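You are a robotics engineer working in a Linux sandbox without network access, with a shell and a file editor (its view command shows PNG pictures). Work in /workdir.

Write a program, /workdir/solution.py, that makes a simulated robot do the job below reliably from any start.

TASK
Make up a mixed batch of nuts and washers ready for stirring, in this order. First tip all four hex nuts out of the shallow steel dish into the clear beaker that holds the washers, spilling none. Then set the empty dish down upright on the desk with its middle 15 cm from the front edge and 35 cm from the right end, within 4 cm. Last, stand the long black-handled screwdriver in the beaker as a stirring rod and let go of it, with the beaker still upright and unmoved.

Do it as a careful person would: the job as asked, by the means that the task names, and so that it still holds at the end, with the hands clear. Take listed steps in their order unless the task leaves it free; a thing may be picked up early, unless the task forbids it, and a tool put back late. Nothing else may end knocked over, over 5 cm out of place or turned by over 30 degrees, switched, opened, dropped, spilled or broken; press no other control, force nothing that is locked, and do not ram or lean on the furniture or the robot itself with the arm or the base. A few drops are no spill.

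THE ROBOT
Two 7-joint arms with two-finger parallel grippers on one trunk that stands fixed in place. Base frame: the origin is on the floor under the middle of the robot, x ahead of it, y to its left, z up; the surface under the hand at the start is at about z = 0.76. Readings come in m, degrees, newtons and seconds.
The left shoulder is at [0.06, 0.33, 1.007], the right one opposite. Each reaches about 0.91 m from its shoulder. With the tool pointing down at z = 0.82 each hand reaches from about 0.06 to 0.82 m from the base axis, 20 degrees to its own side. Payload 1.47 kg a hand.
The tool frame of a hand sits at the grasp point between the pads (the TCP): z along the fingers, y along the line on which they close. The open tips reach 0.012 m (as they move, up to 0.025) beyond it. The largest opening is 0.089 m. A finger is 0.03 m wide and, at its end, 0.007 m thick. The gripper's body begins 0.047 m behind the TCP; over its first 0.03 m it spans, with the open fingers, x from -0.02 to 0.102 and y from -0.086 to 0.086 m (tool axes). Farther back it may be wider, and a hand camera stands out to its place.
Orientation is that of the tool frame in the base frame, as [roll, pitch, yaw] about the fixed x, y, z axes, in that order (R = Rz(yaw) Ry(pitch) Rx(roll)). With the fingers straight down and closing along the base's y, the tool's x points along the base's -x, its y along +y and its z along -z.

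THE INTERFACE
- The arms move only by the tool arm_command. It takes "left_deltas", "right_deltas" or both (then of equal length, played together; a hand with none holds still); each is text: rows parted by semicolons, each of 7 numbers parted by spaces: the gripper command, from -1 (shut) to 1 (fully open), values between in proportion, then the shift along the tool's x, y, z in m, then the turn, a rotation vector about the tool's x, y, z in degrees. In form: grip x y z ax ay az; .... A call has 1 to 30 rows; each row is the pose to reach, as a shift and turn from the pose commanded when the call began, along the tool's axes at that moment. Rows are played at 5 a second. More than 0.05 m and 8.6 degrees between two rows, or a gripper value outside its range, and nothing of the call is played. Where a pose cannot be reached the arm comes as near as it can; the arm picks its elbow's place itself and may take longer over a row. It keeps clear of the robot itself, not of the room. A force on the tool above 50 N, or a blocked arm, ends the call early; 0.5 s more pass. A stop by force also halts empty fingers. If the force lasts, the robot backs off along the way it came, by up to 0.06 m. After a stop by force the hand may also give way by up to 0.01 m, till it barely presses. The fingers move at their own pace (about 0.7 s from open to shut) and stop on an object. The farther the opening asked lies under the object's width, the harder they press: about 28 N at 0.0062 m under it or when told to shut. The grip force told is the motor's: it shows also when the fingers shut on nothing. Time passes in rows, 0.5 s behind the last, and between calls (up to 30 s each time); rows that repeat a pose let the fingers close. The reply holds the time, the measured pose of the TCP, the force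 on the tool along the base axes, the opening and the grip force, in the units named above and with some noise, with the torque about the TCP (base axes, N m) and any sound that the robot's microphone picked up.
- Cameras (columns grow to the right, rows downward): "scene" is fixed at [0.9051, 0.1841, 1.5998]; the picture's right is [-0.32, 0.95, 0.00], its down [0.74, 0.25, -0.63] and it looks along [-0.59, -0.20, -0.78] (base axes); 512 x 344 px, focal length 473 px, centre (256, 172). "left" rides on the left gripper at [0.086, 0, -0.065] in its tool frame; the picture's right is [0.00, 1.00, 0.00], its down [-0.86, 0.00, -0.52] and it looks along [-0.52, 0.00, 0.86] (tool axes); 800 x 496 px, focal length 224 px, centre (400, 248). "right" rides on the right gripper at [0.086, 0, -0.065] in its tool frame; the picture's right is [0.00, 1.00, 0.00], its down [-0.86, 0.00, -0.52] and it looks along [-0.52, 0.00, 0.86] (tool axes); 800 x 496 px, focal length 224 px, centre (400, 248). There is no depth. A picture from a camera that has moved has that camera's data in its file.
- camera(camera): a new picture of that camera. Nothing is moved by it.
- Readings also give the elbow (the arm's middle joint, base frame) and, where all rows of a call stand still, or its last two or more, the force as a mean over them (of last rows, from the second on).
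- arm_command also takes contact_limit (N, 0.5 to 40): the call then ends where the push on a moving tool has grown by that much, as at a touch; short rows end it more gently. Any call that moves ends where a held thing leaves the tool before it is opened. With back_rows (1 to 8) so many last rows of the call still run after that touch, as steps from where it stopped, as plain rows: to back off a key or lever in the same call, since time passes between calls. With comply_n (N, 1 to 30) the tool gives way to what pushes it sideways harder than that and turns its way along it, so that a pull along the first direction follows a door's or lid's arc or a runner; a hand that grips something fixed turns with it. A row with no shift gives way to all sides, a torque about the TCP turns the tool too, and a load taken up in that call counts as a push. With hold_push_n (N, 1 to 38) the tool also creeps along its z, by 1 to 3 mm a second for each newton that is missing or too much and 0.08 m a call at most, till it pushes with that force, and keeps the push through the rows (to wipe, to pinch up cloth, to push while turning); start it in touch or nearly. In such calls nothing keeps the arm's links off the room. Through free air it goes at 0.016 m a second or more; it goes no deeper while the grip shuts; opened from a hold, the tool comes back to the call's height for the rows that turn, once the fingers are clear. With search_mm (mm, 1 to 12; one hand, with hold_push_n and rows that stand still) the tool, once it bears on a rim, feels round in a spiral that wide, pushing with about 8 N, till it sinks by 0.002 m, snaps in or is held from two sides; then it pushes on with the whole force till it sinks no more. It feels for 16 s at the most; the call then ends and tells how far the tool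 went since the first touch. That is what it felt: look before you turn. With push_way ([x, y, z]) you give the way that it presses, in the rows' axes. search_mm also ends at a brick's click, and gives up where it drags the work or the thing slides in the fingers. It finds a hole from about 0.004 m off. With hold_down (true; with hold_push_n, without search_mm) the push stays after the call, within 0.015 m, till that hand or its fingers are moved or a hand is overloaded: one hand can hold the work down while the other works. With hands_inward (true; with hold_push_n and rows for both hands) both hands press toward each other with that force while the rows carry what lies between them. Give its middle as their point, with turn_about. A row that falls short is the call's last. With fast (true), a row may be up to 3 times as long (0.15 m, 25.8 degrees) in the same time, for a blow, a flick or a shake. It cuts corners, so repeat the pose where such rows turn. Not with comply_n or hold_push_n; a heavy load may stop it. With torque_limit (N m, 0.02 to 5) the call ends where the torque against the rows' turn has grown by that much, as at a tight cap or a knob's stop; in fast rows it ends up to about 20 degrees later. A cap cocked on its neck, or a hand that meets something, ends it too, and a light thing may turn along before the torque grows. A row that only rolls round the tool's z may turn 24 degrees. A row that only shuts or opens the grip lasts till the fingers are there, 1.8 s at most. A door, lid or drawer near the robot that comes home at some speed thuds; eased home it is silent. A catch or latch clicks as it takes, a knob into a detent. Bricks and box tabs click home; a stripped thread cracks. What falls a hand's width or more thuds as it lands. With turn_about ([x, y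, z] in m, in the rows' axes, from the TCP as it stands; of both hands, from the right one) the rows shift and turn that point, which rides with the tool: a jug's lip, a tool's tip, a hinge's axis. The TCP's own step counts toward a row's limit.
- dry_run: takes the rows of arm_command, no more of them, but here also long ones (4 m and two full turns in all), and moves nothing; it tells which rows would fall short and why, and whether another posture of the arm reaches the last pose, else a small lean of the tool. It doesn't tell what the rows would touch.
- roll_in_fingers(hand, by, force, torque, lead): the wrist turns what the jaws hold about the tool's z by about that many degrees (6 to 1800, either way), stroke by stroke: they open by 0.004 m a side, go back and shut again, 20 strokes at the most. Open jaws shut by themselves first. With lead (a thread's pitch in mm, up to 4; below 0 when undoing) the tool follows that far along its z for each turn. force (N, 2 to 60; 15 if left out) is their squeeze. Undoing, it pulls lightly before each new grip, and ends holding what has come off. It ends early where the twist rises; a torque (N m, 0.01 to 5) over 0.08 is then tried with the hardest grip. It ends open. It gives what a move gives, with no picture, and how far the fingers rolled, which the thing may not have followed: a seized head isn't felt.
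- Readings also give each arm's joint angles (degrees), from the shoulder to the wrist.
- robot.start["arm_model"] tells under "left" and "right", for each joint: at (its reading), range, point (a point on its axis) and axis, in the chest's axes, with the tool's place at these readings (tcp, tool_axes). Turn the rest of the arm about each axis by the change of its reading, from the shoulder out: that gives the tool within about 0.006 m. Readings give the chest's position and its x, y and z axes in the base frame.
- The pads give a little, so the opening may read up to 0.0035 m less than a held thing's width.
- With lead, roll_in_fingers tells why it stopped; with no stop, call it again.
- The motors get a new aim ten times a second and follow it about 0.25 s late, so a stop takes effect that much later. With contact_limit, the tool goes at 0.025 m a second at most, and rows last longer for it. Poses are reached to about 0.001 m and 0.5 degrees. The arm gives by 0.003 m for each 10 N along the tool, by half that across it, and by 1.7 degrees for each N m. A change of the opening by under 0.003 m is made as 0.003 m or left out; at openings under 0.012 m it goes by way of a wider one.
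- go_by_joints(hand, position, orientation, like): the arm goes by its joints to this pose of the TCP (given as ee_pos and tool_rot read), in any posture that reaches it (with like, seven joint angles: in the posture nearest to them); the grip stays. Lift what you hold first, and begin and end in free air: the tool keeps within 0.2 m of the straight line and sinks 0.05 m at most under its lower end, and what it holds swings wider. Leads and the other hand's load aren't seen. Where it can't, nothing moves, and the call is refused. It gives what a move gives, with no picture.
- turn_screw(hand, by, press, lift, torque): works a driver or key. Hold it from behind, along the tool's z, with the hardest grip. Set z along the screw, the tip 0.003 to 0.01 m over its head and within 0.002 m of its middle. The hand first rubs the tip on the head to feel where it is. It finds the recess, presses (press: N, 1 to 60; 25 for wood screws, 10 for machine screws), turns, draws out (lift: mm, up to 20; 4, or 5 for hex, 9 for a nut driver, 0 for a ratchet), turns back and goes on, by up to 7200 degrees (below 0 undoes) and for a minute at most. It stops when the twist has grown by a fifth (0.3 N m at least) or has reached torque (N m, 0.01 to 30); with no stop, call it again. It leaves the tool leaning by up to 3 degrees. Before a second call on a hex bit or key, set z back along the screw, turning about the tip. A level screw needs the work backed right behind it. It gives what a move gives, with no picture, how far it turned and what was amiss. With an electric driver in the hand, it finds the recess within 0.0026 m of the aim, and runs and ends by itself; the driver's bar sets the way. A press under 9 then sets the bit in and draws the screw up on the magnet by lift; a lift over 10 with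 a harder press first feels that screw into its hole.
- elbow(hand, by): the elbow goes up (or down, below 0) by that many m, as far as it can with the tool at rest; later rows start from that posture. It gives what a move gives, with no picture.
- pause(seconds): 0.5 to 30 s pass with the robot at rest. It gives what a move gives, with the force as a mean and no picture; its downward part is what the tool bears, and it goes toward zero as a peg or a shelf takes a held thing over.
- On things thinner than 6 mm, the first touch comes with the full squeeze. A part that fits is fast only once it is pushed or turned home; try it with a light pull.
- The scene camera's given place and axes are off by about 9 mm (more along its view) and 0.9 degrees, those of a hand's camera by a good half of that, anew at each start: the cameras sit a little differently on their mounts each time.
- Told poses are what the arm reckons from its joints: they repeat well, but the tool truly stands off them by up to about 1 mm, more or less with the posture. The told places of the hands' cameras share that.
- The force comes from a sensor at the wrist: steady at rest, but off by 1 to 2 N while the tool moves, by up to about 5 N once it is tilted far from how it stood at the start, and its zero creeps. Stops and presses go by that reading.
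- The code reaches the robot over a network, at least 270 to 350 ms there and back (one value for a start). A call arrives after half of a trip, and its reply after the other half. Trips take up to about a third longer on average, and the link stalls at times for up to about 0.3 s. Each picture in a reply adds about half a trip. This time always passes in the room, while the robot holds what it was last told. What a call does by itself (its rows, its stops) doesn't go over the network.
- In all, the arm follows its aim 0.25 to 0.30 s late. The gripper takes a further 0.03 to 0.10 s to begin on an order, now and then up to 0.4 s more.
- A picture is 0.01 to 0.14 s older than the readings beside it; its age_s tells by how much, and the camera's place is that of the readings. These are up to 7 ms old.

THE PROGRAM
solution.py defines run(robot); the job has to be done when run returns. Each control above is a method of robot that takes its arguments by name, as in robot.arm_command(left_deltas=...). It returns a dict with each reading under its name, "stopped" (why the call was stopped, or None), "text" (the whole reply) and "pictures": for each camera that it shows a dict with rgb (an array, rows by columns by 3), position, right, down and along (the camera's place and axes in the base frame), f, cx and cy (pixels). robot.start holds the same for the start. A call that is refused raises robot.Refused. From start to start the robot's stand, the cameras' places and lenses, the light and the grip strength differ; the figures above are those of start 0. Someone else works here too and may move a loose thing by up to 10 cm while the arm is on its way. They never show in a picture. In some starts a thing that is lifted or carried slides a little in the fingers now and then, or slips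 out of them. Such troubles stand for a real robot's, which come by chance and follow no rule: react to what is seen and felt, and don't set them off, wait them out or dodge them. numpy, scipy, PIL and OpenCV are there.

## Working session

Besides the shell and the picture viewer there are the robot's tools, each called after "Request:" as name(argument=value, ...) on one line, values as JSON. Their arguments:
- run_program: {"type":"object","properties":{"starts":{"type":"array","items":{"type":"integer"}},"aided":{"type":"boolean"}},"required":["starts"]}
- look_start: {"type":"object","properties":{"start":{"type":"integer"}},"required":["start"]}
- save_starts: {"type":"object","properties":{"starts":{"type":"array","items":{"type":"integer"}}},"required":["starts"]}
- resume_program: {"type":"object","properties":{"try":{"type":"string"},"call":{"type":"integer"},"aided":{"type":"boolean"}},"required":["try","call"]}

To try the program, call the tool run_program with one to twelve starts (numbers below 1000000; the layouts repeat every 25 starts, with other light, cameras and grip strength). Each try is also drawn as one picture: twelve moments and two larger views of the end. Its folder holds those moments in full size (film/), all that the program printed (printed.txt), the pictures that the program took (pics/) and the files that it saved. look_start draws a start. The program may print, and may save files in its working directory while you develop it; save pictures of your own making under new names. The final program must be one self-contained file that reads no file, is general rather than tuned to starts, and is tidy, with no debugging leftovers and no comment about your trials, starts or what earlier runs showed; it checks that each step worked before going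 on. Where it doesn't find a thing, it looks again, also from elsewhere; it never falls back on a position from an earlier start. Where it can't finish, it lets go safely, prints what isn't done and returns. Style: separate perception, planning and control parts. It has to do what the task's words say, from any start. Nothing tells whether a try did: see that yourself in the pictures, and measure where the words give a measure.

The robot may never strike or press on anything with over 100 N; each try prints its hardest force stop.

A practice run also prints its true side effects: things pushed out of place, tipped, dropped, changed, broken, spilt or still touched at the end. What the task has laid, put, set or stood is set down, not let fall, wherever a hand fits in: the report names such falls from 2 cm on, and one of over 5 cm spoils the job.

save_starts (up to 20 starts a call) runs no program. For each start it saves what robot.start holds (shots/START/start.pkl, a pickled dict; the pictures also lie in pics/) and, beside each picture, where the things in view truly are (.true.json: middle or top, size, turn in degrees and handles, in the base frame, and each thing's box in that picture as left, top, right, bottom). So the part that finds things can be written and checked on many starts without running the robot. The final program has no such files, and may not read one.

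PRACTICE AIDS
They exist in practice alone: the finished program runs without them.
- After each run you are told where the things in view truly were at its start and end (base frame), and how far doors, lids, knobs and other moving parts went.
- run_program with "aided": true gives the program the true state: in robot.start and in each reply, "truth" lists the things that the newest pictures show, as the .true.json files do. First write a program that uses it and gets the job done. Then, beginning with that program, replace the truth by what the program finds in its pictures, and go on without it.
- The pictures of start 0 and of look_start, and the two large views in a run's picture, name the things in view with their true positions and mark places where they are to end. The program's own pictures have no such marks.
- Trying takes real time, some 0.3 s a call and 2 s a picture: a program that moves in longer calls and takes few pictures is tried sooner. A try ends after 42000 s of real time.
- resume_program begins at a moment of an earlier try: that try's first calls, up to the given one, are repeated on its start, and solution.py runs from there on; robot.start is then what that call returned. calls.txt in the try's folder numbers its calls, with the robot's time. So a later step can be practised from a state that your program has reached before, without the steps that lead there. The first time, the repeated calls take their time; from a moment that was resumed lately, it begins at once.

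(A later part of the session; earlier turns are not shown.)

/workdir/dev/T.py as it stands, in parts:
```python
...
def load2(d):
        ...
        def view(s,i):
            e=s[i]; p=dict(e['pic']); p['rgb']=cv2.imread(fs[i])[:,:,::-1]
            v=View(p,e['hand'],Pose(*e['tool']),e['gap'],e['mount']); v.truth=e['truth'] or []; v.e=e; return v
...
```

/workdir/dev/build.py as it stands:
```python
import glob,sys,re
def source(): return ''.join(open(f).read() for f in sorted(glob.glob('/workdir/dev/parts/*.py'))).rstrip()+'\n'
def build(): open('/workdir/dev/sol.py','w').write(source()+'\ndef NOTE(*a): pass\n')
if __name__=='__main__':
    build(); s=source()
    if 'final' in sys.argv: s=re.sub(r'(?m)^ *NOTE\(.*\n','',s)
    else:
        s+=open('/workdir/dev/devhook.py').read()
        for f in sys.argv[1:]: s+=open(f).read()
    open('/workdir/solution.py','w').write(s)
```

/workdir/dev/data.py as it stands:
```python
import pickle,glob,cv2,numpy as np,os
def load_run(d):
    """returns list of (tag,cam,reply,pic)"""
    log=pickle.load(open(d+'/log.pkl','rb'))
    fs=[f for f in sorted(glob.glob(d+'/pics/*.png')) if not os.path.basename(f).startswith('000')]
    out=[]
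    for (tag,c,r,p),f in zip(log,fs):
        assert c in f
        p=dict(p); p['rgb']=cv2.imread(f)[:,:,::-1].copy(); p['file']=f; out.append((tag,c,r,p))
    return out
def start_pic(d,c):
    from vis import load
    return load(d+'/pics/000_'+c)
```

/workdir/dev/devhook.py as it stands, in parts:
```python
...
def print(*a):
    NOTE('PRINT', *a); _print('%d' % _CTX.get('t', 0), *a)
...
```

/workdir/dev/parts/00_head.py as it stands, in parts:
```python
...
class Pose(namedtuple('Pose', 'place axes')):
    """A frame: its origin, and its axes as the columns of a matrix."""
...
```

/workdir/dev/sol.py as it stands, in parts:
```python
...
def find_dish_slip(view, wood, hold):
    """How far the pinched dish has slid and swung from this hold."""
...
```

Request:
run_program(starts=[100,101,102,103,104,105,106,107,108,109,110,111])

```text
start 100: the program ran to its end; ended at 230 s after 121 calls; force stops 0; side effects: none; picture: runs/010_start100/film.png
truly, at the start (base frame, m): fuse dish middle [0.54, -0.13, 0.77], turned -90.0 degrees; lab beaker middle [0.52, 0.032, 0.807], turned -90.0 degrees; nut middle [0.527, -0.117, 0.768], turned -90.0 degrees; nut middle [0.527, -0.143, 0.768], turned -90.0 degrees; nut middle [0.553, -0.117, 0.768], turned -90.0 degrees; nut middle [0.553, -0.143, 0.768], turned -90.0 degrees; desk front top [0.45, 0.25, 0.76], turned -90.0 degrees; flat screwdriver middle [0.472, 0.17, 0.769], turned -71.0 degrees
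truly, at the end (base frame, m): fuse dish middle [0.47, -0.211, 0.77], turned -127.0 degrees; lab beaker middle [0.52, 0.031, 0.807], turned -90.0 degrees; nut middle [0.511, 0.037, 0.771], turned 0.0 degrees; nut middle [0.511, 0.01, 0.77], turned 112.0 degrees; nut middle [0.521, 0.026, 0.773], turned 179.0 degrees; nut middle [0.532, 0.013, 0.772], turned 128.0 degrees; desk front top [0.45, 0.25, 0.76], turned -90.0 degrees; flat screwdriver middle [0.539, 0.034, 0.852], turned -64.0 degrees; tester switch middle [0.692, 0.319, 0.814], turned to -10.0 degrees (shut -10.0, open 10.0); fuse holder cap middle [0.692, 0.278, 0.821], turned -90.0 degrees; shop rag middle [0.658, -0.321, 0.771], its own corners [[0.685, -0.317, 0.761], [0.753, -0.374, 0.761], [0.65, -0.367, 0.771], [0.59, -0.3, 0.761]], 52% lying open; test probe middle [0.614, 0.512, 0.768], turned 108.0 degrees; test probe middle [0.64, 0.503, 0.768], turned 104.0 degrees; fuel gauge tester middle [0.721, 0.33, 0.795], turned -90.0 degrees; marker pen middle [0.68, -0.47, 0.769], turned -10.0 degrees
truly, parts that move: tester switch turns from -10 (shut) to 10 (open) degrees: -10 at the start, -10 to -10 on the way, -10 at the end; monitor power key slides from 0 (shut) to 1 (open) mm: -0 at the start, -0 to -0 on the way, -0 at the end; fuel gauge needle turns from 0 (shut) to 100 (open) degrees: -0 at the start, -0 to -0 on the way, -0 at the end; soldering iron power key slides from 0 (shut) to 1 (open) mm: -0 at the start, -0 to -0 on the way, -0 at the end
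43 Setback: the right hand lost what it held.
77 Setback: the dish has slid in the fingers.

start 101: the program ran to its end; ended at 160 s after 77 calls; force stops 0; side effects: none; picture: runs/010_start101/film.png
truly, at the start (base frame, m): fuse dish middle [0.59, -0.18, 0.77], turned -90.0 degrees; lab beaker middle [0.57, -0.018, 0.807], turned -90.0 degrees; nut middle [0.577, -0.167, 0.768], turned -90.0 degrees; nut middle [0.577, -0.193, 0.768], turned -90.0 degrees; nut middle [0.603, -0.167, 0.768], turned -90.0 degrees; nut middle [0.603, -0.193, 0.768], turned -90.0 degrees; desk front top [0.5, 0.2, 0.76], turned -90.0 degrees; flat screwdriver middle [0.522, 0.12, 0.769], turned -71.0 degrees
truly, at the end (base frame, m): fuse dish middle [0.515, -0.251, 0.77], turned -119.0 degrees; lab beaker middle [0.57, -0.019, 0.807], turned -90.0 degrees; nut middle [0.553, -0.015, 0.771], turned -164.0 degrees; nut middle [0.572, -0.017, 0.771], turned 141.0 degrees; nut middle [0.587, -0.026, 0.772], turned -79.0 degrees; nut middle [0.559, -0.037, 0.77], turned -70.0 degrees; desk front top [0.5, 0.2, 0.76], turned -90.0 degrees; flat screwdriver middle [0.588, -0.016, 0.851], turned -60.0 degrees; test probe middle [0.664, 0.462, 0.768], turned 108.0 degrees; shop rag middle [0.708, -0.371, 0.771], its own corners [[0.735, -0.367, 0.761], [0.803, -0.424, 0.761], [0.7, -0.417, 0.771], [0.64, -0.35, 0.761]], 52% lying open; tester switch middle [0.742, 0.269, 0.814], turned to -10.0 degrees (shut -10.0, open 10.0); test probe middle [0.69, 0.453, 0.768], turned 104.0 degrees; fuse holder cap middle [0.742, 0.228, 0.821], turned -90.0 degrees
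truly, parts that move: tester switch turns from -10 (shut) to 10 (open) degrees: -10 at the start, -10 to -10 on the way, -10 at the end; monitor power key slides from 0 (shut) to 1 (open) mm: -0 at the start, -0 to -0 on the way, -0 at the end; fuel gauge needle turns from 0 (shut) to 100 (open) degrees: -0 at the start, -0 to -0 on the way, -0 at the end; soldering iron power key slides from 0 (shut) to 1 (open) mm: -0 at the start, -0 to -0 on the way, -0 at the end

start 102: the program ran to its end; ended at 164 s after 77 calls; force stops 0; side effects: none; picture: runs/010_start102/film.png
truly, at the start (base frame, m): fuse dish middle [0.59, -0.08, 0.77], turned -90.0 degrees; lab beaker middle [0.57, 0.082, 0.807], turned -90.0 degrees; nut middle [0.577, -0.067, 0.768], turned -90.0 degrees; nut middle [0.577, -0.093, 0.768], turned -90.0 degrees; nut middle [0.603, -0.067, 0.768], turned -90.0 degrees; nut middle [0.603, -0.093, 0.768], turned -90.0 degrees; desk front top [0.5, 0.3, 0.76], turned -90.0 degrees; flat screwdriver middle [0.522, 0.22, 0.769], turned -71.0 degrees
truly, at the end (base frame, m): fuse dish middle [0.52, -0.153, 0.77], turned -120.0 degrees; lab beaker middle [0.571, 0.081, 0.807], turned -90.0 degrees; nut middle [0.573, 0.062, 0.77], turned 85.0 degrees; nut middle [0.582, 0.076, 0.775], turned 147.0 degrees; nut middle [0.565, 0.098, 0.771], turned -73.0 degrees; nut middle [0.587, 0.088, 0.771], turned 84.0 degrees; desk front top [0.5, 0.3, 0.76], turned -90.0 degrees; flat screwdriver middle [0.589, 0.085, 0.852], turned -58.0 degrees; fuse holder cap middle [0.742, 0.328, 0.821], turned -90.0 degrees; tester switch middle [0.742, 0.369, 0.814], turned to -10.0 degrees (shut -10.0, open 10.0); shop rag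 middle [0.708, -0.271, 0.771], its own corners [[0.736, -0.266, 0.761], [0.803, -0.323, 0.761], [0.7, -0.317, 0.771], [0.64, -0.25, 0.761]], 52% lying open
truly, parts that move: tester switch turns from -10 (shut) to 10 (open) degrees: -10 at the start, -10 to -10 on the way, -10 at the end; keyboard tray slides from 0 (shut) to 280 (open) mm: 0 at the start, 0 to 0 on the way, 0 at the end; fuel gauge needle turns from 0 (shut) to 100 (open) degrees: -0 at the start, -0 to -0 on the way, -0 at the end; soldering iron power key slides from 0 (shut) to 1 (open) mm: -0 at the start, -0 to -0 on the way, -0 at the end

start 103: the program ran to its end; ended at 153 s after 77 calls; force stops 0; side effects: none; picture: runs/010_start103/film.png
truly, at the start (base frame, m): fuse dish middle [0.59, -0.13, 0.77], turned -90.0 degrees; lab beaker middle [0.57, 0.032, 0.807], turned -90.0 degrees; nut middle [0.577, -0.117, 0.768], turned -90.0 degrees; nut middle [0.577, -0.143, 0.768], turned -90.0 degrees; nut middle [0.603, -0.117, 0.768], turned -90.0 degrees; nut middle [0.603, -0.143, 0.768], turned -90.0 degrees; desk front top [0.5, 0.25, 0.76], turned -90.0 degrees; flat screwdriver middle [0.522, 0.17, 0.769], turned -71.0 degrees
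truly, at the end (base frame, m): fuse dish middle [0.521, -0.196, 0.77], turned -116.0 degrees; lab beaker middle [0.57, 0.031, 0.807], turned -90.0 degrees; nut middle [0.574, 0.039, 0.771], turned 126.0 degrees; nut middle [0.573, 0.02, 0.771], turned 34.0 degrees; nut middle [0.586, 0.01, 0.772], turned -144.0 degrees; nut middle [0.552, 0.038, 0.77], turned 25.0 degrees; desk front top [0.5, 0.25, 0.76], turned -90.0 degrees; flat screwdriver middle [0.588, 0.035, 0.851], turned -62.0 degrees; tester switch middle [0.742, 0.319, 0.814], turned to -10.0 degrees (shut -10.0, open 10.0); fuse holder cap middle [0.742, 0.278, 0.821], turned -90.0 degrees; shop rag middle [0.708, -0.321, 0.771], its own corners [[0.735, -0.317, 0.761], [0.803, -0.374, 0.761], [0.7, -0.367, 0.771], [0.64, -0.3, 0.761]], 52% lying open; test probe middle [0.664, 0.512, 0.768], turned 108.0 degrees
truly, parts that move: tester switch turns from -10 (shut) to 10 (open) degrees: -10 at the start, -10 to -10 on the way, -10 at the end; monitor power key slides from 0 (shut) to 1 (open) mm: -0 at the start, -0 to -0 on the way, -0 at the end; fuel gauge needle turns from 0 (shut) to 100 (open) degrees: -0 at the start, -0 to -0 on the way, -0 at the end; soldering iron power key slides from 0 (shut) to 1 (open) mm: -0 at the start, -0 to -0 on the way, -0 at the end

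start 104: the program ran to its end; ended at 185 s after 95 calls; force stops 0; side effects: none; picture: runs/010_start104/film.png
truly, at the start (base frame, m): fuse dish middle [0.54, -0.13, 0.77], turned -90.0 degrees; lab beaker middle [0.52, 0.032, 0.807], turned -90.0 degrees; nut middle [0.527, -0.117, 0.768], turned -90.0 degrees; nut middle [0.527, -0.143, 0.768], turned -90.0 degrees; nut middle [0.553, -0.117, 0.768], turned -90.0 degrees; nut middle [0.553, -0.143, 0.768], turned -90.0 degrees; desk front top [0.45, 0.25, 0.76], turned -90.0 degrees; flat screwdriver middle [0.472, 0.17, 0.769], turned -71.0 degrees
truly, at the end (base frame, m): fuse dish middle [0.464, -0.204, 0.77], turned -125.0 degrees; lab beaker middle [0.521, 0.031, 0.807], turned -90.0 degrees; nut middle [0.507, 0.039, 0.775], turned 111.0 degrees; nut middle [0.514, 0.008, 0.771], turned 165.0 degrees; nut middle [0.532, 0.048, 0.77], turned -52.0 degrees; nut middle [0.525, 0.024, 0.771], turned 129.0 degrees; desk front top [0.45, 0.25, 0.76], turned -90.0 degrees; flat screwdriver middle [0.538, 0.033, 0.85], turned -63.0 degrees; tester switch middle [0.692, 0.319, 0.814], turned to -10.0 degrees (shut -10.0, open 10.0); fuse holder cap middle [0.692, 0.278, 0.821], turned -90.0 degrees; shop rag middle [0.658, -0.321, 0.771], its own corners [[0.685, -0.317, 0.761], [0.753, -0.374, 0.761], [0.65, -0.367, 0.771], [0.59, -0.3, 0.761]], 52% lying open; test probe middle [0.614, 0.512, 0.768], turned 108.0 degrees; test probe middle [0.64, 0.503, 0.768], turned 104.0 degrees; fuel gauge tester middle [0.721, 0.33, 0.795], turned -90.0 degrees; marker pen middle [0.68, -0.47, 0.769], turned -10.0 degrees
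truly, parts that move: tester switch turns from -10 (shut) to 10 (open) degrees: -10 at the start, -10 to -10 on the way, -10 at the end; monitor power key slides from 0 (shut) to 1 (open) mm: -0 at the start, -0 to -0 on the way, -0 at the end; fuel gauge needle turns from 0 (shut) to 100 (open) degrees: -0 at the start, -0 to -0 on the way, -0 at the end; soldering iron power key slides from 0 (shut) to 1 (open) mm: -0 at the start, -0 to -0 on the way, -0 at the end
44 Setback: the right hand lost what it held.

start 105: the program ran to its end; ended at 210 s after 113 calls; force stops 0; side effects: none; picture: runs/010_start105/film.png
truly, at the start (base frame, m): fuse dish middle [0.59, -0.18, 0.77], turned -90.0 degrees; lab beaker middle [0.57, -0.018, 0.807], turned -90.0 degrees; nut middle [0.577, -0.167, 0.768], turned -90.0 degrees; nut middle [0.577, -0.193, 0.768], turned -90.0 degrees; nut middle [0.603, -0.167, 0.768], turned -90.0 degrees; nut middle [0.603, -0.193, 0.768], turned -90.0 degrees; desk front top [0.5, 0.2, 0.76], turned -90.0 degrees; flat screwdriver middle [0.522, 0.12, 0.769], turned -71.0 degrees
truly, at the end (base frame, m): fuse dish middle [0.516, -0.257, 0.77], turned -127.0 degrees; lab beaker middle [0.57, -0.019, 0.807], turned -90.0 degrees; nut middle [0.56, -0.015, 0.771], turned -22.0 degrees; nut middle [0.572, -0.039, 0.772], turned -137.0 degrees; nut middle [0.591, -0.019, 0.771], turned 173.0 degrees; nut middle [0.57, -0.024, 0.773], turned -153.0 degrees; desk front top [0.5, 0.2, 0.76], turned -90.0 degrees; flat screwdriver middle [0.588, -0.016, 0.852], turned -65.0 degrees; test probe middle [0.664, 0.462, 0.768], turned 108.0 degrees; shop rag middle [0.708, -0.371, 0.771], its own corners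 [[0.735, -0.367, 0.761], [0.803, -0.424, 0.761], [0.7, -0.417, 0.771], [0.64, -0.35, 0.761]], 52% lying open; tester switch middle [0.742, 0.269, 0.814], turned to -10.0 degrees (shut -10.0, open 10.0); test probe middle [0.69, 0.453, 0.768], turned 104.0 degrees; fuse holder cap middle [0.742, 0.228, 0.821], turned -90.0 degrees
truly, parts that move: tester switch turns from -10 (shut) to 10 (open) degrees: -10 at the start, -10 to -10 on the way, -10 at the end; keyboard tray slides from 0 (shut) to 280 (open) mm: 0 at the start, 0 to 0 on the way, 0 at the end; monitor power key slides from 0 (shut) to 1 (open) mm: -0 at the start, -0 to -0 on the way, -0 at the end; fuel gauge needle turns from 0 (shut) to 100 (open) degrees: -0 at the start, -0 to -0 on the way, -0 at the end; soldering iron power key slides from 0 (shut) to 1 (open) mm: -0 at the start, -0 to -0 on the way, -0 at the end
45 Setback: the right hand lost what it held.
112 Setback: the right hand lost what it held.

start 106: the program ran to its end; ended at 150 s after 77 calls; force stops 0; side effects: none; picture: runs/010_start106/film.png
truly, at the start (base frame, m): fuse dish middle [0.59, -0.08, 0.77], turned -90.0 degrees; lab beaker middle [0.57, 0.082, 0.807], turned -90.0 degrees; nut middle [0.577, -0.067, 0.768], turned -90.0 degrees; nut middle [0.577, -0.093, 0.768], turned -90.0 degrees; nut middle [0.603, -0.067, 0.768], turned -90.0 degrees; nut middle [0.603, -0.093, 0.768], turned -90.0 degrees; desk front top [0.5, 0.3, 0.76], turned -90.0 degrees; flat screwdriver middle [0.522, 0.22, 0.769], turned -71.0 degrees
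truly, at the end (base frame, m): fuse dish middle [0.52, -0.152, 0.77], turned -117.0 degrees; lab beaker middle [0.57, 0.082, 0.807], turned -90.0 degrees; nut middle [0.577, 0.076, 0.77], turned 32.0 degrees; nut middle [0.556, 0.065, 0.771], turned 81.0 degrees; nut middle [0.556, 0.088, 0.771], turned 39.0 degrees; nut middle [0.593, 0.072, 0.773], turned 29.0 degrees; desk front top [0.5, 0.3, 0.76], turned -90.0 degrees; flat screwdriver middle [0.588, 0.085, 0.852], turned -61.0 degrees; fuse holder cap middle [0.742, 0.328, 0.821], turned -90.0 degrees; tester switch middle [0.742, 0.369, 0.814], turned to -10.0 degrees (shut -10.0, open 10.0); shop rag middle [0.708, -0.271, 0.771], its own corners [[0.735, -0.267, 0.761], [0.803, -0.324, 0.761], [0.7, -0.317, 0.771], [0.64, -0.25, 0.761]], 52% lying open
truly, parts that move: tester switch turns from -10 (shut) to 10 (open) degrees: -10 at the start, -10 to -10 on the way, -10 at the end; keyboard tray slides from 0 (shut) to 280 (open) mm: 0 at the start, 0 to 0 on the way, 0 at the end; fuel gauge needle turns from 0 (shut) to 100 (open) degrees: -0 at the start, -0 to -0 on the way, -0 at the end; soldering iron power key slides from 0 (shut) to 1 (open) mm: -0 at the start, -0 to -0 on the way, -0 at the end

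start 107: the program ran to its end; ended at 156 s after 77 calls; force stops 0; side effects: none; picture: runs/010_start107/film.png
truly, at the start (base frame, m): fuse dish middle [0.59, -0.13, 0.77], turned -90.0 degrees; lab beaker middle [0.57, 0.032, 0.807], turned -90.0 degrees; nut middle [0.577, -0.117, 0.768], turned -90.0 degrees; nut middle [0.577, -0.143, 0.768], turned -90.0 degrees; nut middle [0.603, -0.117, 0.768], turned -90.0 degrees; nut middle [0.603, -0.143, 0.768], turned -90.0 degrees; desk front top [0.5, 0.25, 0.76], turned -90.0 degrees; flat screwdriver middle [0.522, 0.17, 0.769], turned -71.0 degrees
truly, at the end (base frame, m): fuse dish middle [0.518, -0.207, 0.77], turned -120.0 degrees; lab beaker middle [0.57, 0.031, 0.807], turned -90.0 degrees; nut middle [0.562, 0.034, 0.771], turned 24.0 degrees; nut middle [0.568, 0.007, 0.772], turned -162.0 degrees; nut middle [0.589, 0.02, 0.771], turned -141.0 degrees; nut middle [0.578, 0.025, 0.779], turned 167.0 degrees; desk front top [0.5, 0.25, 0.76], turned -90.0 degrees; flat screwdriver middle [0.587, 0.035, 0.85], turned -62.0 degrees; tester switch middle [0.742, 0.319, 0.814], turned to -10.0 degrees (shut -10.0, open 10.0); fuse holder cap middle [0.742, 0.278, 0.821], turned -90.0 degrees; shop rag middle [0.708, -0.321, 0.771], its own corners [[0.735, -0.317, 0.761], [0.803, -0.374, 0.761], [0.7, -0.367, 0.771], [0.64, -0.3, 0.761]], 52% lying open; test probe middle [0.664, 0.512, 0.768], turned 108.0 degrees
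truly, parts that move: tester switch turns from -10 (shut) to 10 (open) degrees: -10 at the start, -10 to -10 on the way, -10 at the end; monitor power key slides from 0 (shut) to 1 (open) mm: -0 at the start, -0 to -0 on the way, -0 at the end; fuel gauge needle turns from 0 (shut) to 100 (open) degrees: -0 at the start, -0 to -0 on the way, -0 at the end; soldering iron power key slides from 0 (shut) to 1 (open) mm: -0 at the start, -0 to -0 on the way, -0 at the end

start 108: the program ran to its end; ended at 163 s after 77 calls; force stops 0; side effects: none; picture: runs/010_start108/film.png
truly, at the start (base frame, m): fuse dish middle [0.54, -0.13, 0.77], turned -90.0 degrees; lab beaker middle [0.52, 0.032, 0.807], turned -90.0 degrees; nut middle [0.527, -0.117, 0.768], turned -90.0 degrees; nut middle [0.527, -0.143, 0.768], turned -90.0 degrees; nut middle [0.553, -0.117, 0.768], turned -90.0 degrees; nut middle [0.553, -0.143, 0.768], turned -90.0 degrees; desk front top [0.45, 0.25, 0.76], turned -90.0 degrees; flat screwdriver middle [0.472, 0.17, 0.769], turned -71.0 degrees
truly, at the end (base frame, m): fuse dish middle [0.467, -0.212, 0.77], turned -119.0 degrees; lab beaker middle [0.52, 0.031, 0.807], turned -90.0 degrees; nut middle [0.539, 0.019, 0.768], turned 138.0 degrees; nut middle [0.516, 0.01, 0.772], turned -118.0 degrees; nut middle [0.535, 0.045, 0.771], turned -110.0 degrees; nut middle [0.499, 0.025, 0.77], turned -120.0 degrees; desk front top [0.45, 0.25, 0.76], turned -90.0 degrees; flat screwdriver middle [0.543, 0.033, 0.858], turned -63.0 degrees; tester switch middle [0.692, 0.319, 0.814], turned to -10.0 degrees (shut -10.0, open 10.0); fuse holder cap middle [0.692, 0.278, 0.821], turned -90.0 degrees; shop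 rag middle [0.658, -0.321, 0.771], its own corners [[0.685, -0.317, 0.761], [0.753, -0.374, 0.761], [0.65, -0.367, 0.771], [0.59, -0.3, 0.761]], 52% lying open; test probe middle [0.614, 0.512, 0.768], turned 108.0 degrees; test probe middle [0.64, 0.503, 0.768], turned 104.0 degrees; fuel gauge tester middle [0.721, 0.33, 0.795], turned -90.0 degrees; marker pen middle [0.68, -0.47, 0.769], turned -10.0 degrees
truly, parts that move: tester switch turns from -10 (shut) to 10 (open) degrees: -10 at the start, -10 to -10 on the way, -10 at the end; monitor power key slides from 0 (shut) to 1 (open) mm: -0 at the start, -0 to -0 on the way, -0 at the end; fuel gauge needle turns from 0 (shut) to 100 (open) degrees: -0 at the start, -0 to -0 on the way, -0 at the end; soldering iron power key slides from 0 (shut) to 1 (open) mm: -0 at the start, -0 to -0 on the way, -0 at the end

start 109: the program ran to its end; ended at 158 s after 77 calls; force stops 0; side effects: none; picture: runs/010_start109/film.png
truly, at the start (base frame, m): fuse dish middle [0.59, -0.18, 0.77], turned -90.0 degrees; lab beaker middle [0.57, -0.018, 0.807], turned -90.0 degrees; nut middle [0.577, -0.167, 0.768], turned -90.0 degrees; nut middle [0.577, -0.193, 0.768], turned -90.0 degrees; nut middle [0.603, -0.167, 0.768], turned -90.0 degrees; nut middle [0.603, -0.193, 0.768], turned -90.0 degrees; desk front top [0.5, 0.2, 0.76], turned -90.0 degrees; flat screwdriver middle [0.522, 0.12, 0.769], turned -71.0 degrees
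truly, at the end (base frame, m): fuse dish middle [0.521, -0.25, 0.77], turned -127.0 degrees; lab beaker middle [0.57, -0.019, 0.807], turned -90.0 degrees; nut middle [0.587, -0.013, 0.771], turned 16.0 degrees; nut middle [0.548, -0.023, 0.77], turned -12.0 degrees; nut middle [0.576, -0.043, 0.772], turned -146.0 degrees; nut middle [0.566, -0.037, 0.774], turned -135.0 degrees; desk front top [0.5, 0.2, 0.76], turned -90.0 degrees; flat screwdriver middle [0.59, -0.016, 0.854], turned -63.0 degrees; test probe middle [0.664, 0.462, 0.768], turned 108.0 degrees; shop rag middle [0.708, -0.371, 0.771], its own corners [[0.735, -0.367, 0.761], [0.803, -0.424, 0.761], [0.7, -0.417, 0.771], [0.64, -0.35, 0.761]], 52% lying open; tester switch middle [0.742, 0.269, 0.814], turned to -10.0 degrees (shut -10.0, open 10.0); test probe middle [0.69, 0.453, 0.768], turned 104.0 degrees; fuse holder cap middle [0.742, 0.228, 0.821], turned -90.0 degrees
truly, parts that move: tester switch turns from -10 (shut) to 10 (open) degrees: -10 at the start, -10 to -10 on the way, -10 at the end; monitor power key slides from 0 (shut) to 1 (open) mm: -0 at the start, -0 to -0 on the way, -0 at the end; fuel gauge needle turns from 0 (shut) to 100 (open) degrees: -0 at the start, -0 to -0 on the way, -0 at the end; soldering iron power key slides from 0 (shut) to 1 (open) mm: -0 at the start, -0 to -0 on the way, -0 at the end

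start 110: the program ran to its end; ended at 155 s after 77 calls; force stops 0; side effects: none; picture: runs/010_start110/film.png
truly, at the start (base frame, m): fuse dish middle [0.59, -0.08, 0.77], turned -90.0 degrees; lab beaker middle [0.57, 0.082, 0.807], turned -90.0 degrees; nut middle [0.577, -0.067, 0.768], turned -90.0 degrees; nut middle [0.577, -0.093, 0.768], turned -90.0 degrees; nut middle [0.603, -0.067, 0.768], turned -90.0 degrees; nut middle [0.603, -0.093, 0.768], turned -90.0 degrees; desk front top [0.5, 0.3, 0.76], turned -90.0 degrees; flat screwdriver middle [0.522, 0.22, 0.769], turned -71.0 degrees
truly, at the end (base frame, m): fuse dish middle [0.516, -0.145, 0.77], turned -117.0 degrees; lab beaker middle [0.57, 0.081, 0.807], turned -90.0 degrees; nut middle [0.569, 0.076, 0.77], turned -42.0 degrees; nut middle [0.584, 0.063, 0.768], turned 103.0 degrees; nut middle [0.586, 0.079, 0.773], turned 120.0 degrees; nut middle [0.588, 0.096, 0.775], turned -60.0 degrees; desk front top [0.5, 0.3, 0.76], turned -90.0 degrees; flat screwdriver middle [0.588, 0.086, 0.852], turned -61.0 degrees; fuse holder cap middle [0.742, 0.328, 0.821], turned -90.0 degrees; tester switch middle [0.742, 0.369, 0.814], turned to -10.0 degrees (shut -10.0, open 10.0); shop rag middle [0.708, -0.271, 0.771], its own corners [[0.735, -0.267, 0.761], [0.803, -0.324, 0.761], [0.7, -0.317, 0.771], [0.64, -0.25, 0.761]], 52% lying open; washer middle [0.558, 0.094, 0.765], turned -89.0 degrees
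truly, parts that move: tester switch turns from -10 (shut) to 10 (open) degrees: -10 at the start, -10 to -10 on the way, -10 at the end; soldering iron power key slides from 0 (shut) to 1 (open) mm: -0 at the start, -0 to -0 on the way, -0 at the end

start 111: the program ran to its end; ended at 161 s after 77 calls; force stops 0; side effects: none; picture: runs/010_start111/film.png
truly, at the start (base frame, m): fuse dish middle [0.59, -0.13, 0.77], turned -90.0 degrees; lab beaker middle [0.57, 0.032, 0.807], turned -90.0 degrees; nut middle [0.577, -0.117, 0.768], turned -90.0 degrees; nut middle [0.577, -0.143, 0.768], turned -90.0 degrees; nut middle [0.603, -0.117, 0.768], turned -90.0 degrees; nut middle [0.603, -0.143, 0.768], turned -90.0 degrees; desk front top [0.5, 0.25, 0.76], turned -90.0 degrees; flat screwdriver middle [0.522, 0.17, 0.769], turned -71.0 degrees
truly, at the end (base frame, m): fuse dish middle [0.519, -0.197, 0.77], turned -115.0 degrees; lab beaker middle [0.571, 0.032, 0.807], turned -89.0 degrees; nut middle [0.562, 0.026, 0.775], turned -127.0 degrees; nut middle [0.58, 0.05, 0.768], turned 107.0 degrees; nut middle [0.586, 0.029, 0.775], turned 155.0 degrees; nut middle [0.575, 0.02, 0.771], turned 88.0 degrees; desk front top [0.5, 0.25, 0.76], turned -90.0 degrees; flat screwdriver middle [0.588, 0.035, 0.851], turned -61.0 degrees; tester switch middle [0.742, 0.319, 0.814], turned to -10.0 degrees (shut -10.0, open 10.0); fuse holder cap middle [0.742, 0.278, 0.821], turned -90.0 degrees; shop rag middle [0.708, -0.321, 0.771], its own corners [[0.735, -0.317, 0.761], [0.803, -0.374, 0.761], [0.7, -0.367, 0.771], [0.64, -0.3, 0.761]], 52% lying open; test probe middle [0.664, 0.512, 0.768], turned 108.0 degrees
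truly, parts that move: tester switch turns from -10 (shut) to 10 (open) degrees: -10 at the start, -10 to -10 on the way, -10 at the end; monitor power key slides from 0 (shut) to 1 (open) mm: -0 at the start, -0 to -0 on the way, -0 at the end; fuel gauge needle turns from 0 (shut) to 100 (open) degrees: -0 at the start, -0 to -0 on the way, -0 at the end; soldering iron power key slides from 0 (shut) to 1 (open) mm: -0 at the start, -0 to -0 on the way, -0 at the end
```

```bash
cd /workdir/runs && for s in 100 101 102 103 104 105 106 107 108 109 110 111; do echo "== $s: $(grep -E 'pinch|slip|PRINT|HEARD|touch|down' 010_start$s/log.txt | python3 -c "
import sys,re
o=[];z=0
for l in sys.stdin:
    t=l.split()[0]; n=[float(x) for x in re.findall(r'-?\d+\.\d*',l)][1:]
    if ' pinch ' in l: z=n[4]; o.append('P%s(d%.1f)'%(t,n[1]*1e3))
    elif ' sdslip' in l: o.append('S%.1f/%.1f(%.2f)'%(n[1]*1e3,n[2],n[3]))
    elif ' slip' in l: o.append('%.1f'%((n[1]-z)*1e3))
    elif 'HEARD' in l: o.append('LOST@%s z=%s'%(t,l.split()[-1]))
    elif 'PRINT' in l and 'lost' not in l: o.append('REGRIP')
    elif ' touch' in l: o.append('T%.0f'%(n[0]*1e3))
    elif ' down' in l: o.append('D')
print(*o)")"; done; grep -A3 -B6 'HEARD' 010_start105/log.txt | tail -12 | cut -c1-200
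```

```text
== 100: P40.7(d-2.8) LOST@43.5 z=0.8127] P71.9(d-3.3) 2.5 9.9 REGRIP 10.4 D P114.9(d-2.6) 1.1 1.2 1.1 14.2 13.8 D S-1.1/1.8(0.61) S-0.3/5.0(0.56) S-1.0/6.4(0.33) T6
== 101: P43.1(d-2.2) 2.4 3.0 2.4 2.5 2.4 D S-0.9/1.0(0.64) S2.3/2.5(0.53) S1.4/3.1(0.38) T20
== 102: P43.5(d-3.7) 2.0 2.9 1.3 1.7 3.1 D S-0.5/1.2(0.60) S-2.1/1.8(0.55) S-1.0/2.2(0.35) T4
== 103: P39.9(d-2.0) 1.4 1.0 1.3 1.8 1.4 D S-0.3/1.1(0.63) S-1.1/0.8(0.57) S-1.4/1.4(0.41) T2
== 104: P42.0(d-3.7) LOST@44.6 z=0.8123] P70.6(d-3.1) 1.7 3.4 4.4 4.8 6.8 D S-0.3/2.0(0.60) S1.5/4.1(0.51) S0.1/4.8(0.33) T4
== 105: P42.6(d-3.3) LOST@45.2 z=0.8122] P70.7(d-2.9) 2.6 1.9 1.7 3.4 LOST@112.5 z=0.8068] P135.5(d-2.5) 1.5 2.0 D S-0.1/-1.1(0.58) S-0.3/1.2(0.45) S-1.1/2.6(0.31) T6
== 106: P40.1(d-3.9) 1.3 1.0 1.7 1.3 1.5 D S-0.9/1.1(0.60) S0.9/-1.8(0.54) S0.6/-1.1(0.35) T5
== 107: P41.5(d-2.8) 1.8 2.0 1.4 2.2 2.0 D S-1.4/1.2(0.58) S-2.3/1.4(0.54) S-1.5/1.8(0.37) T6
== 108: P43.9(d-3.0) 1.7 2.5 1.4 2.1 2.4 D S-0.4/0.9(0.59) S-1.0/1.0(0.53) S-0.1/1.5(0.39) T13
== 109: P41.1(d-3.2) 1.3 1.1 4.3 6.4 7.1 D S-1.5/1.2(0.59) S-1.3/0.9(0.53) S-0.8/3.1(0.30) T13
== 110: P41.0(d-2.5) 1.7 1.0 2.8 2.4 2.4 D S-0.1/0.8(0.65) S1.1/0.9(0.58) S0.1/1.4(0.42) T4
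== 111: P42.8(d-2.6) 1.3 1.6 1.3 1.8 2.0 D S-1.4/1.0(0.64) S0.1/-0.1(0.53) S-0.9/1.0(0.36) T2
 54.2 spot beaker [ 0.5695 -0.0212] 0.60
--
 81.3 slip [-0.002   0.0027 -0.5   ] 0.71
 87.5 look 17 right aim_dish/tip_nuts
 87.5 confirm [ 0.5685 -0.0221] 0.75
106.5 look 18 right look_at_dish/tip_nuts
106.5 slip [-0.0034  0.0044  0.    ] 0.73
106.5 nutness 0.0175
112.5 HEARD/STOP None stopped in row 23 (right hand): the held thing left the tool; the commanded pose is now the measured one [ 0.4667 -0.2444  0.8068]
112.5 PRINT Setback: the right hand lost what it held.
121.4 look 19 right locate/place_dish
121.4 spot dish [ 0.5237 -0.239 ] 0.43
```

```bash
cd /workdir/dev && cat > t_ht.py <<'E'
from T import *
for d in sorted(glob.glob('/workdir/runs/010_*')):
    L=load2(d); i=[k for k,e in enumerate(L) if e['tag'].startswith('aim_dish')][-1]
    p=[k for k,e in enumerate(L) if e['tag'].startswith('look_at_dish') and k<i]
    p0=[k for k in p if L[k-1]['tag'].startswith('pick_dish')][-1]
    hold=Pose(*L[p0]['arms']['right'][2]); o=[]
    for k in (p0-1,i-1,i,i+1):
        m=find_dish_slip(L.view(k),L[k]['wood'],hold); o.append('%5.1f %5.1f %5.1f (%.2f)'%(m.at[0]*1e3,m.at[1]*1e3,m.at[2],m.score))
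    print(d[-3:],*o,sep=' | ')
E
python3 t_ht.py
```

```text
100 |   0.1  -3.1  -1.5 (0.78) |  -0.5  -2.0  -0.5 (0.77) |  -0.2  -0.8  -0.5 (0.47) |  -6.9  11.1 -11.0 (0.70)
101 |   0.6   2.4  -1.8 (0.77) |  -1.1   4.8  -1.2 (0.75) |  -1.1   7.1  -2.0 (0.41) |  -1.1   4.9  -1.5 (0.77)
102 |   1.2  -2.6  -1.5 (0.83) |   0.9  -1.2   0.0 (0.80) |   1.1   0.5  -0.8 (0.50) |   1.5  -0.9  -0.8 (0.81)
103 |   1.8   1.6   0.0 (0.73) |   1.1   2.9   1.0 (0.73) |   0.9   4.1   0.8 (0.41) |   1.0   3.4   0.5 (0.71)
104 |   1.0   0.2  -2.0 (0.73) |  -1.9   4.8  -0.8 (0.72) |  -1.0   5.9   0.0 (0.43) |  -1.9   5.1  -1.2 (0.72)
105 |   0.2   1.0  -2.0 (0.74) |  -2.0   2.8  -0.5 (0.71) |  -1.8   4.6  -1.0 (0.41) |  -3.4   4.4   0.0 (0.73)
106 |   3.0   0.1  -1.2 (0.74) |   2.3   1.8  -0.5 (0.71) |   1.2   3.0  -0.2 (0.45) |   2.0   1.4  -0.2 (0.72)
107 |   0.9  -1.9  -1.2 (0.75) |   0.4  -0.5   0.0 (0.73) |   0.0   0.6  -0.5 (0.43) |  -0.1   0.2  -0.2 (0.72)
108 |   1.8  -2.5  -2.0 (0.73) |   0.5  -1.1  -1.5 (0.73) |   0.2   1.9  -1.0 (0.44) |   0.0  -0.4  -1.5 (0.73)
109 |   1.9   2.0  -1.0 (0.69) |   0.6   6.2   0.2 (0.66) |   0.9   8.5   0.0 (0.41) |   1.4   8.4  -4.0 (0.67)
110 |   0.9   3.6  -1.2 (0.71) |  -1.1   6.4  -0.8 (0.70) |  -1.0   7.9  -0.8 (0.44) |  -0.9   6.0  -0.8 (0.68)
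111 |   2.1   2.3  -0.5 (0.75) |   1.1   3.6   0.0 (0.70) |   0.9   5.8   0.0 (0.45) |   0.4   4.1   0.0 (0.71)
```

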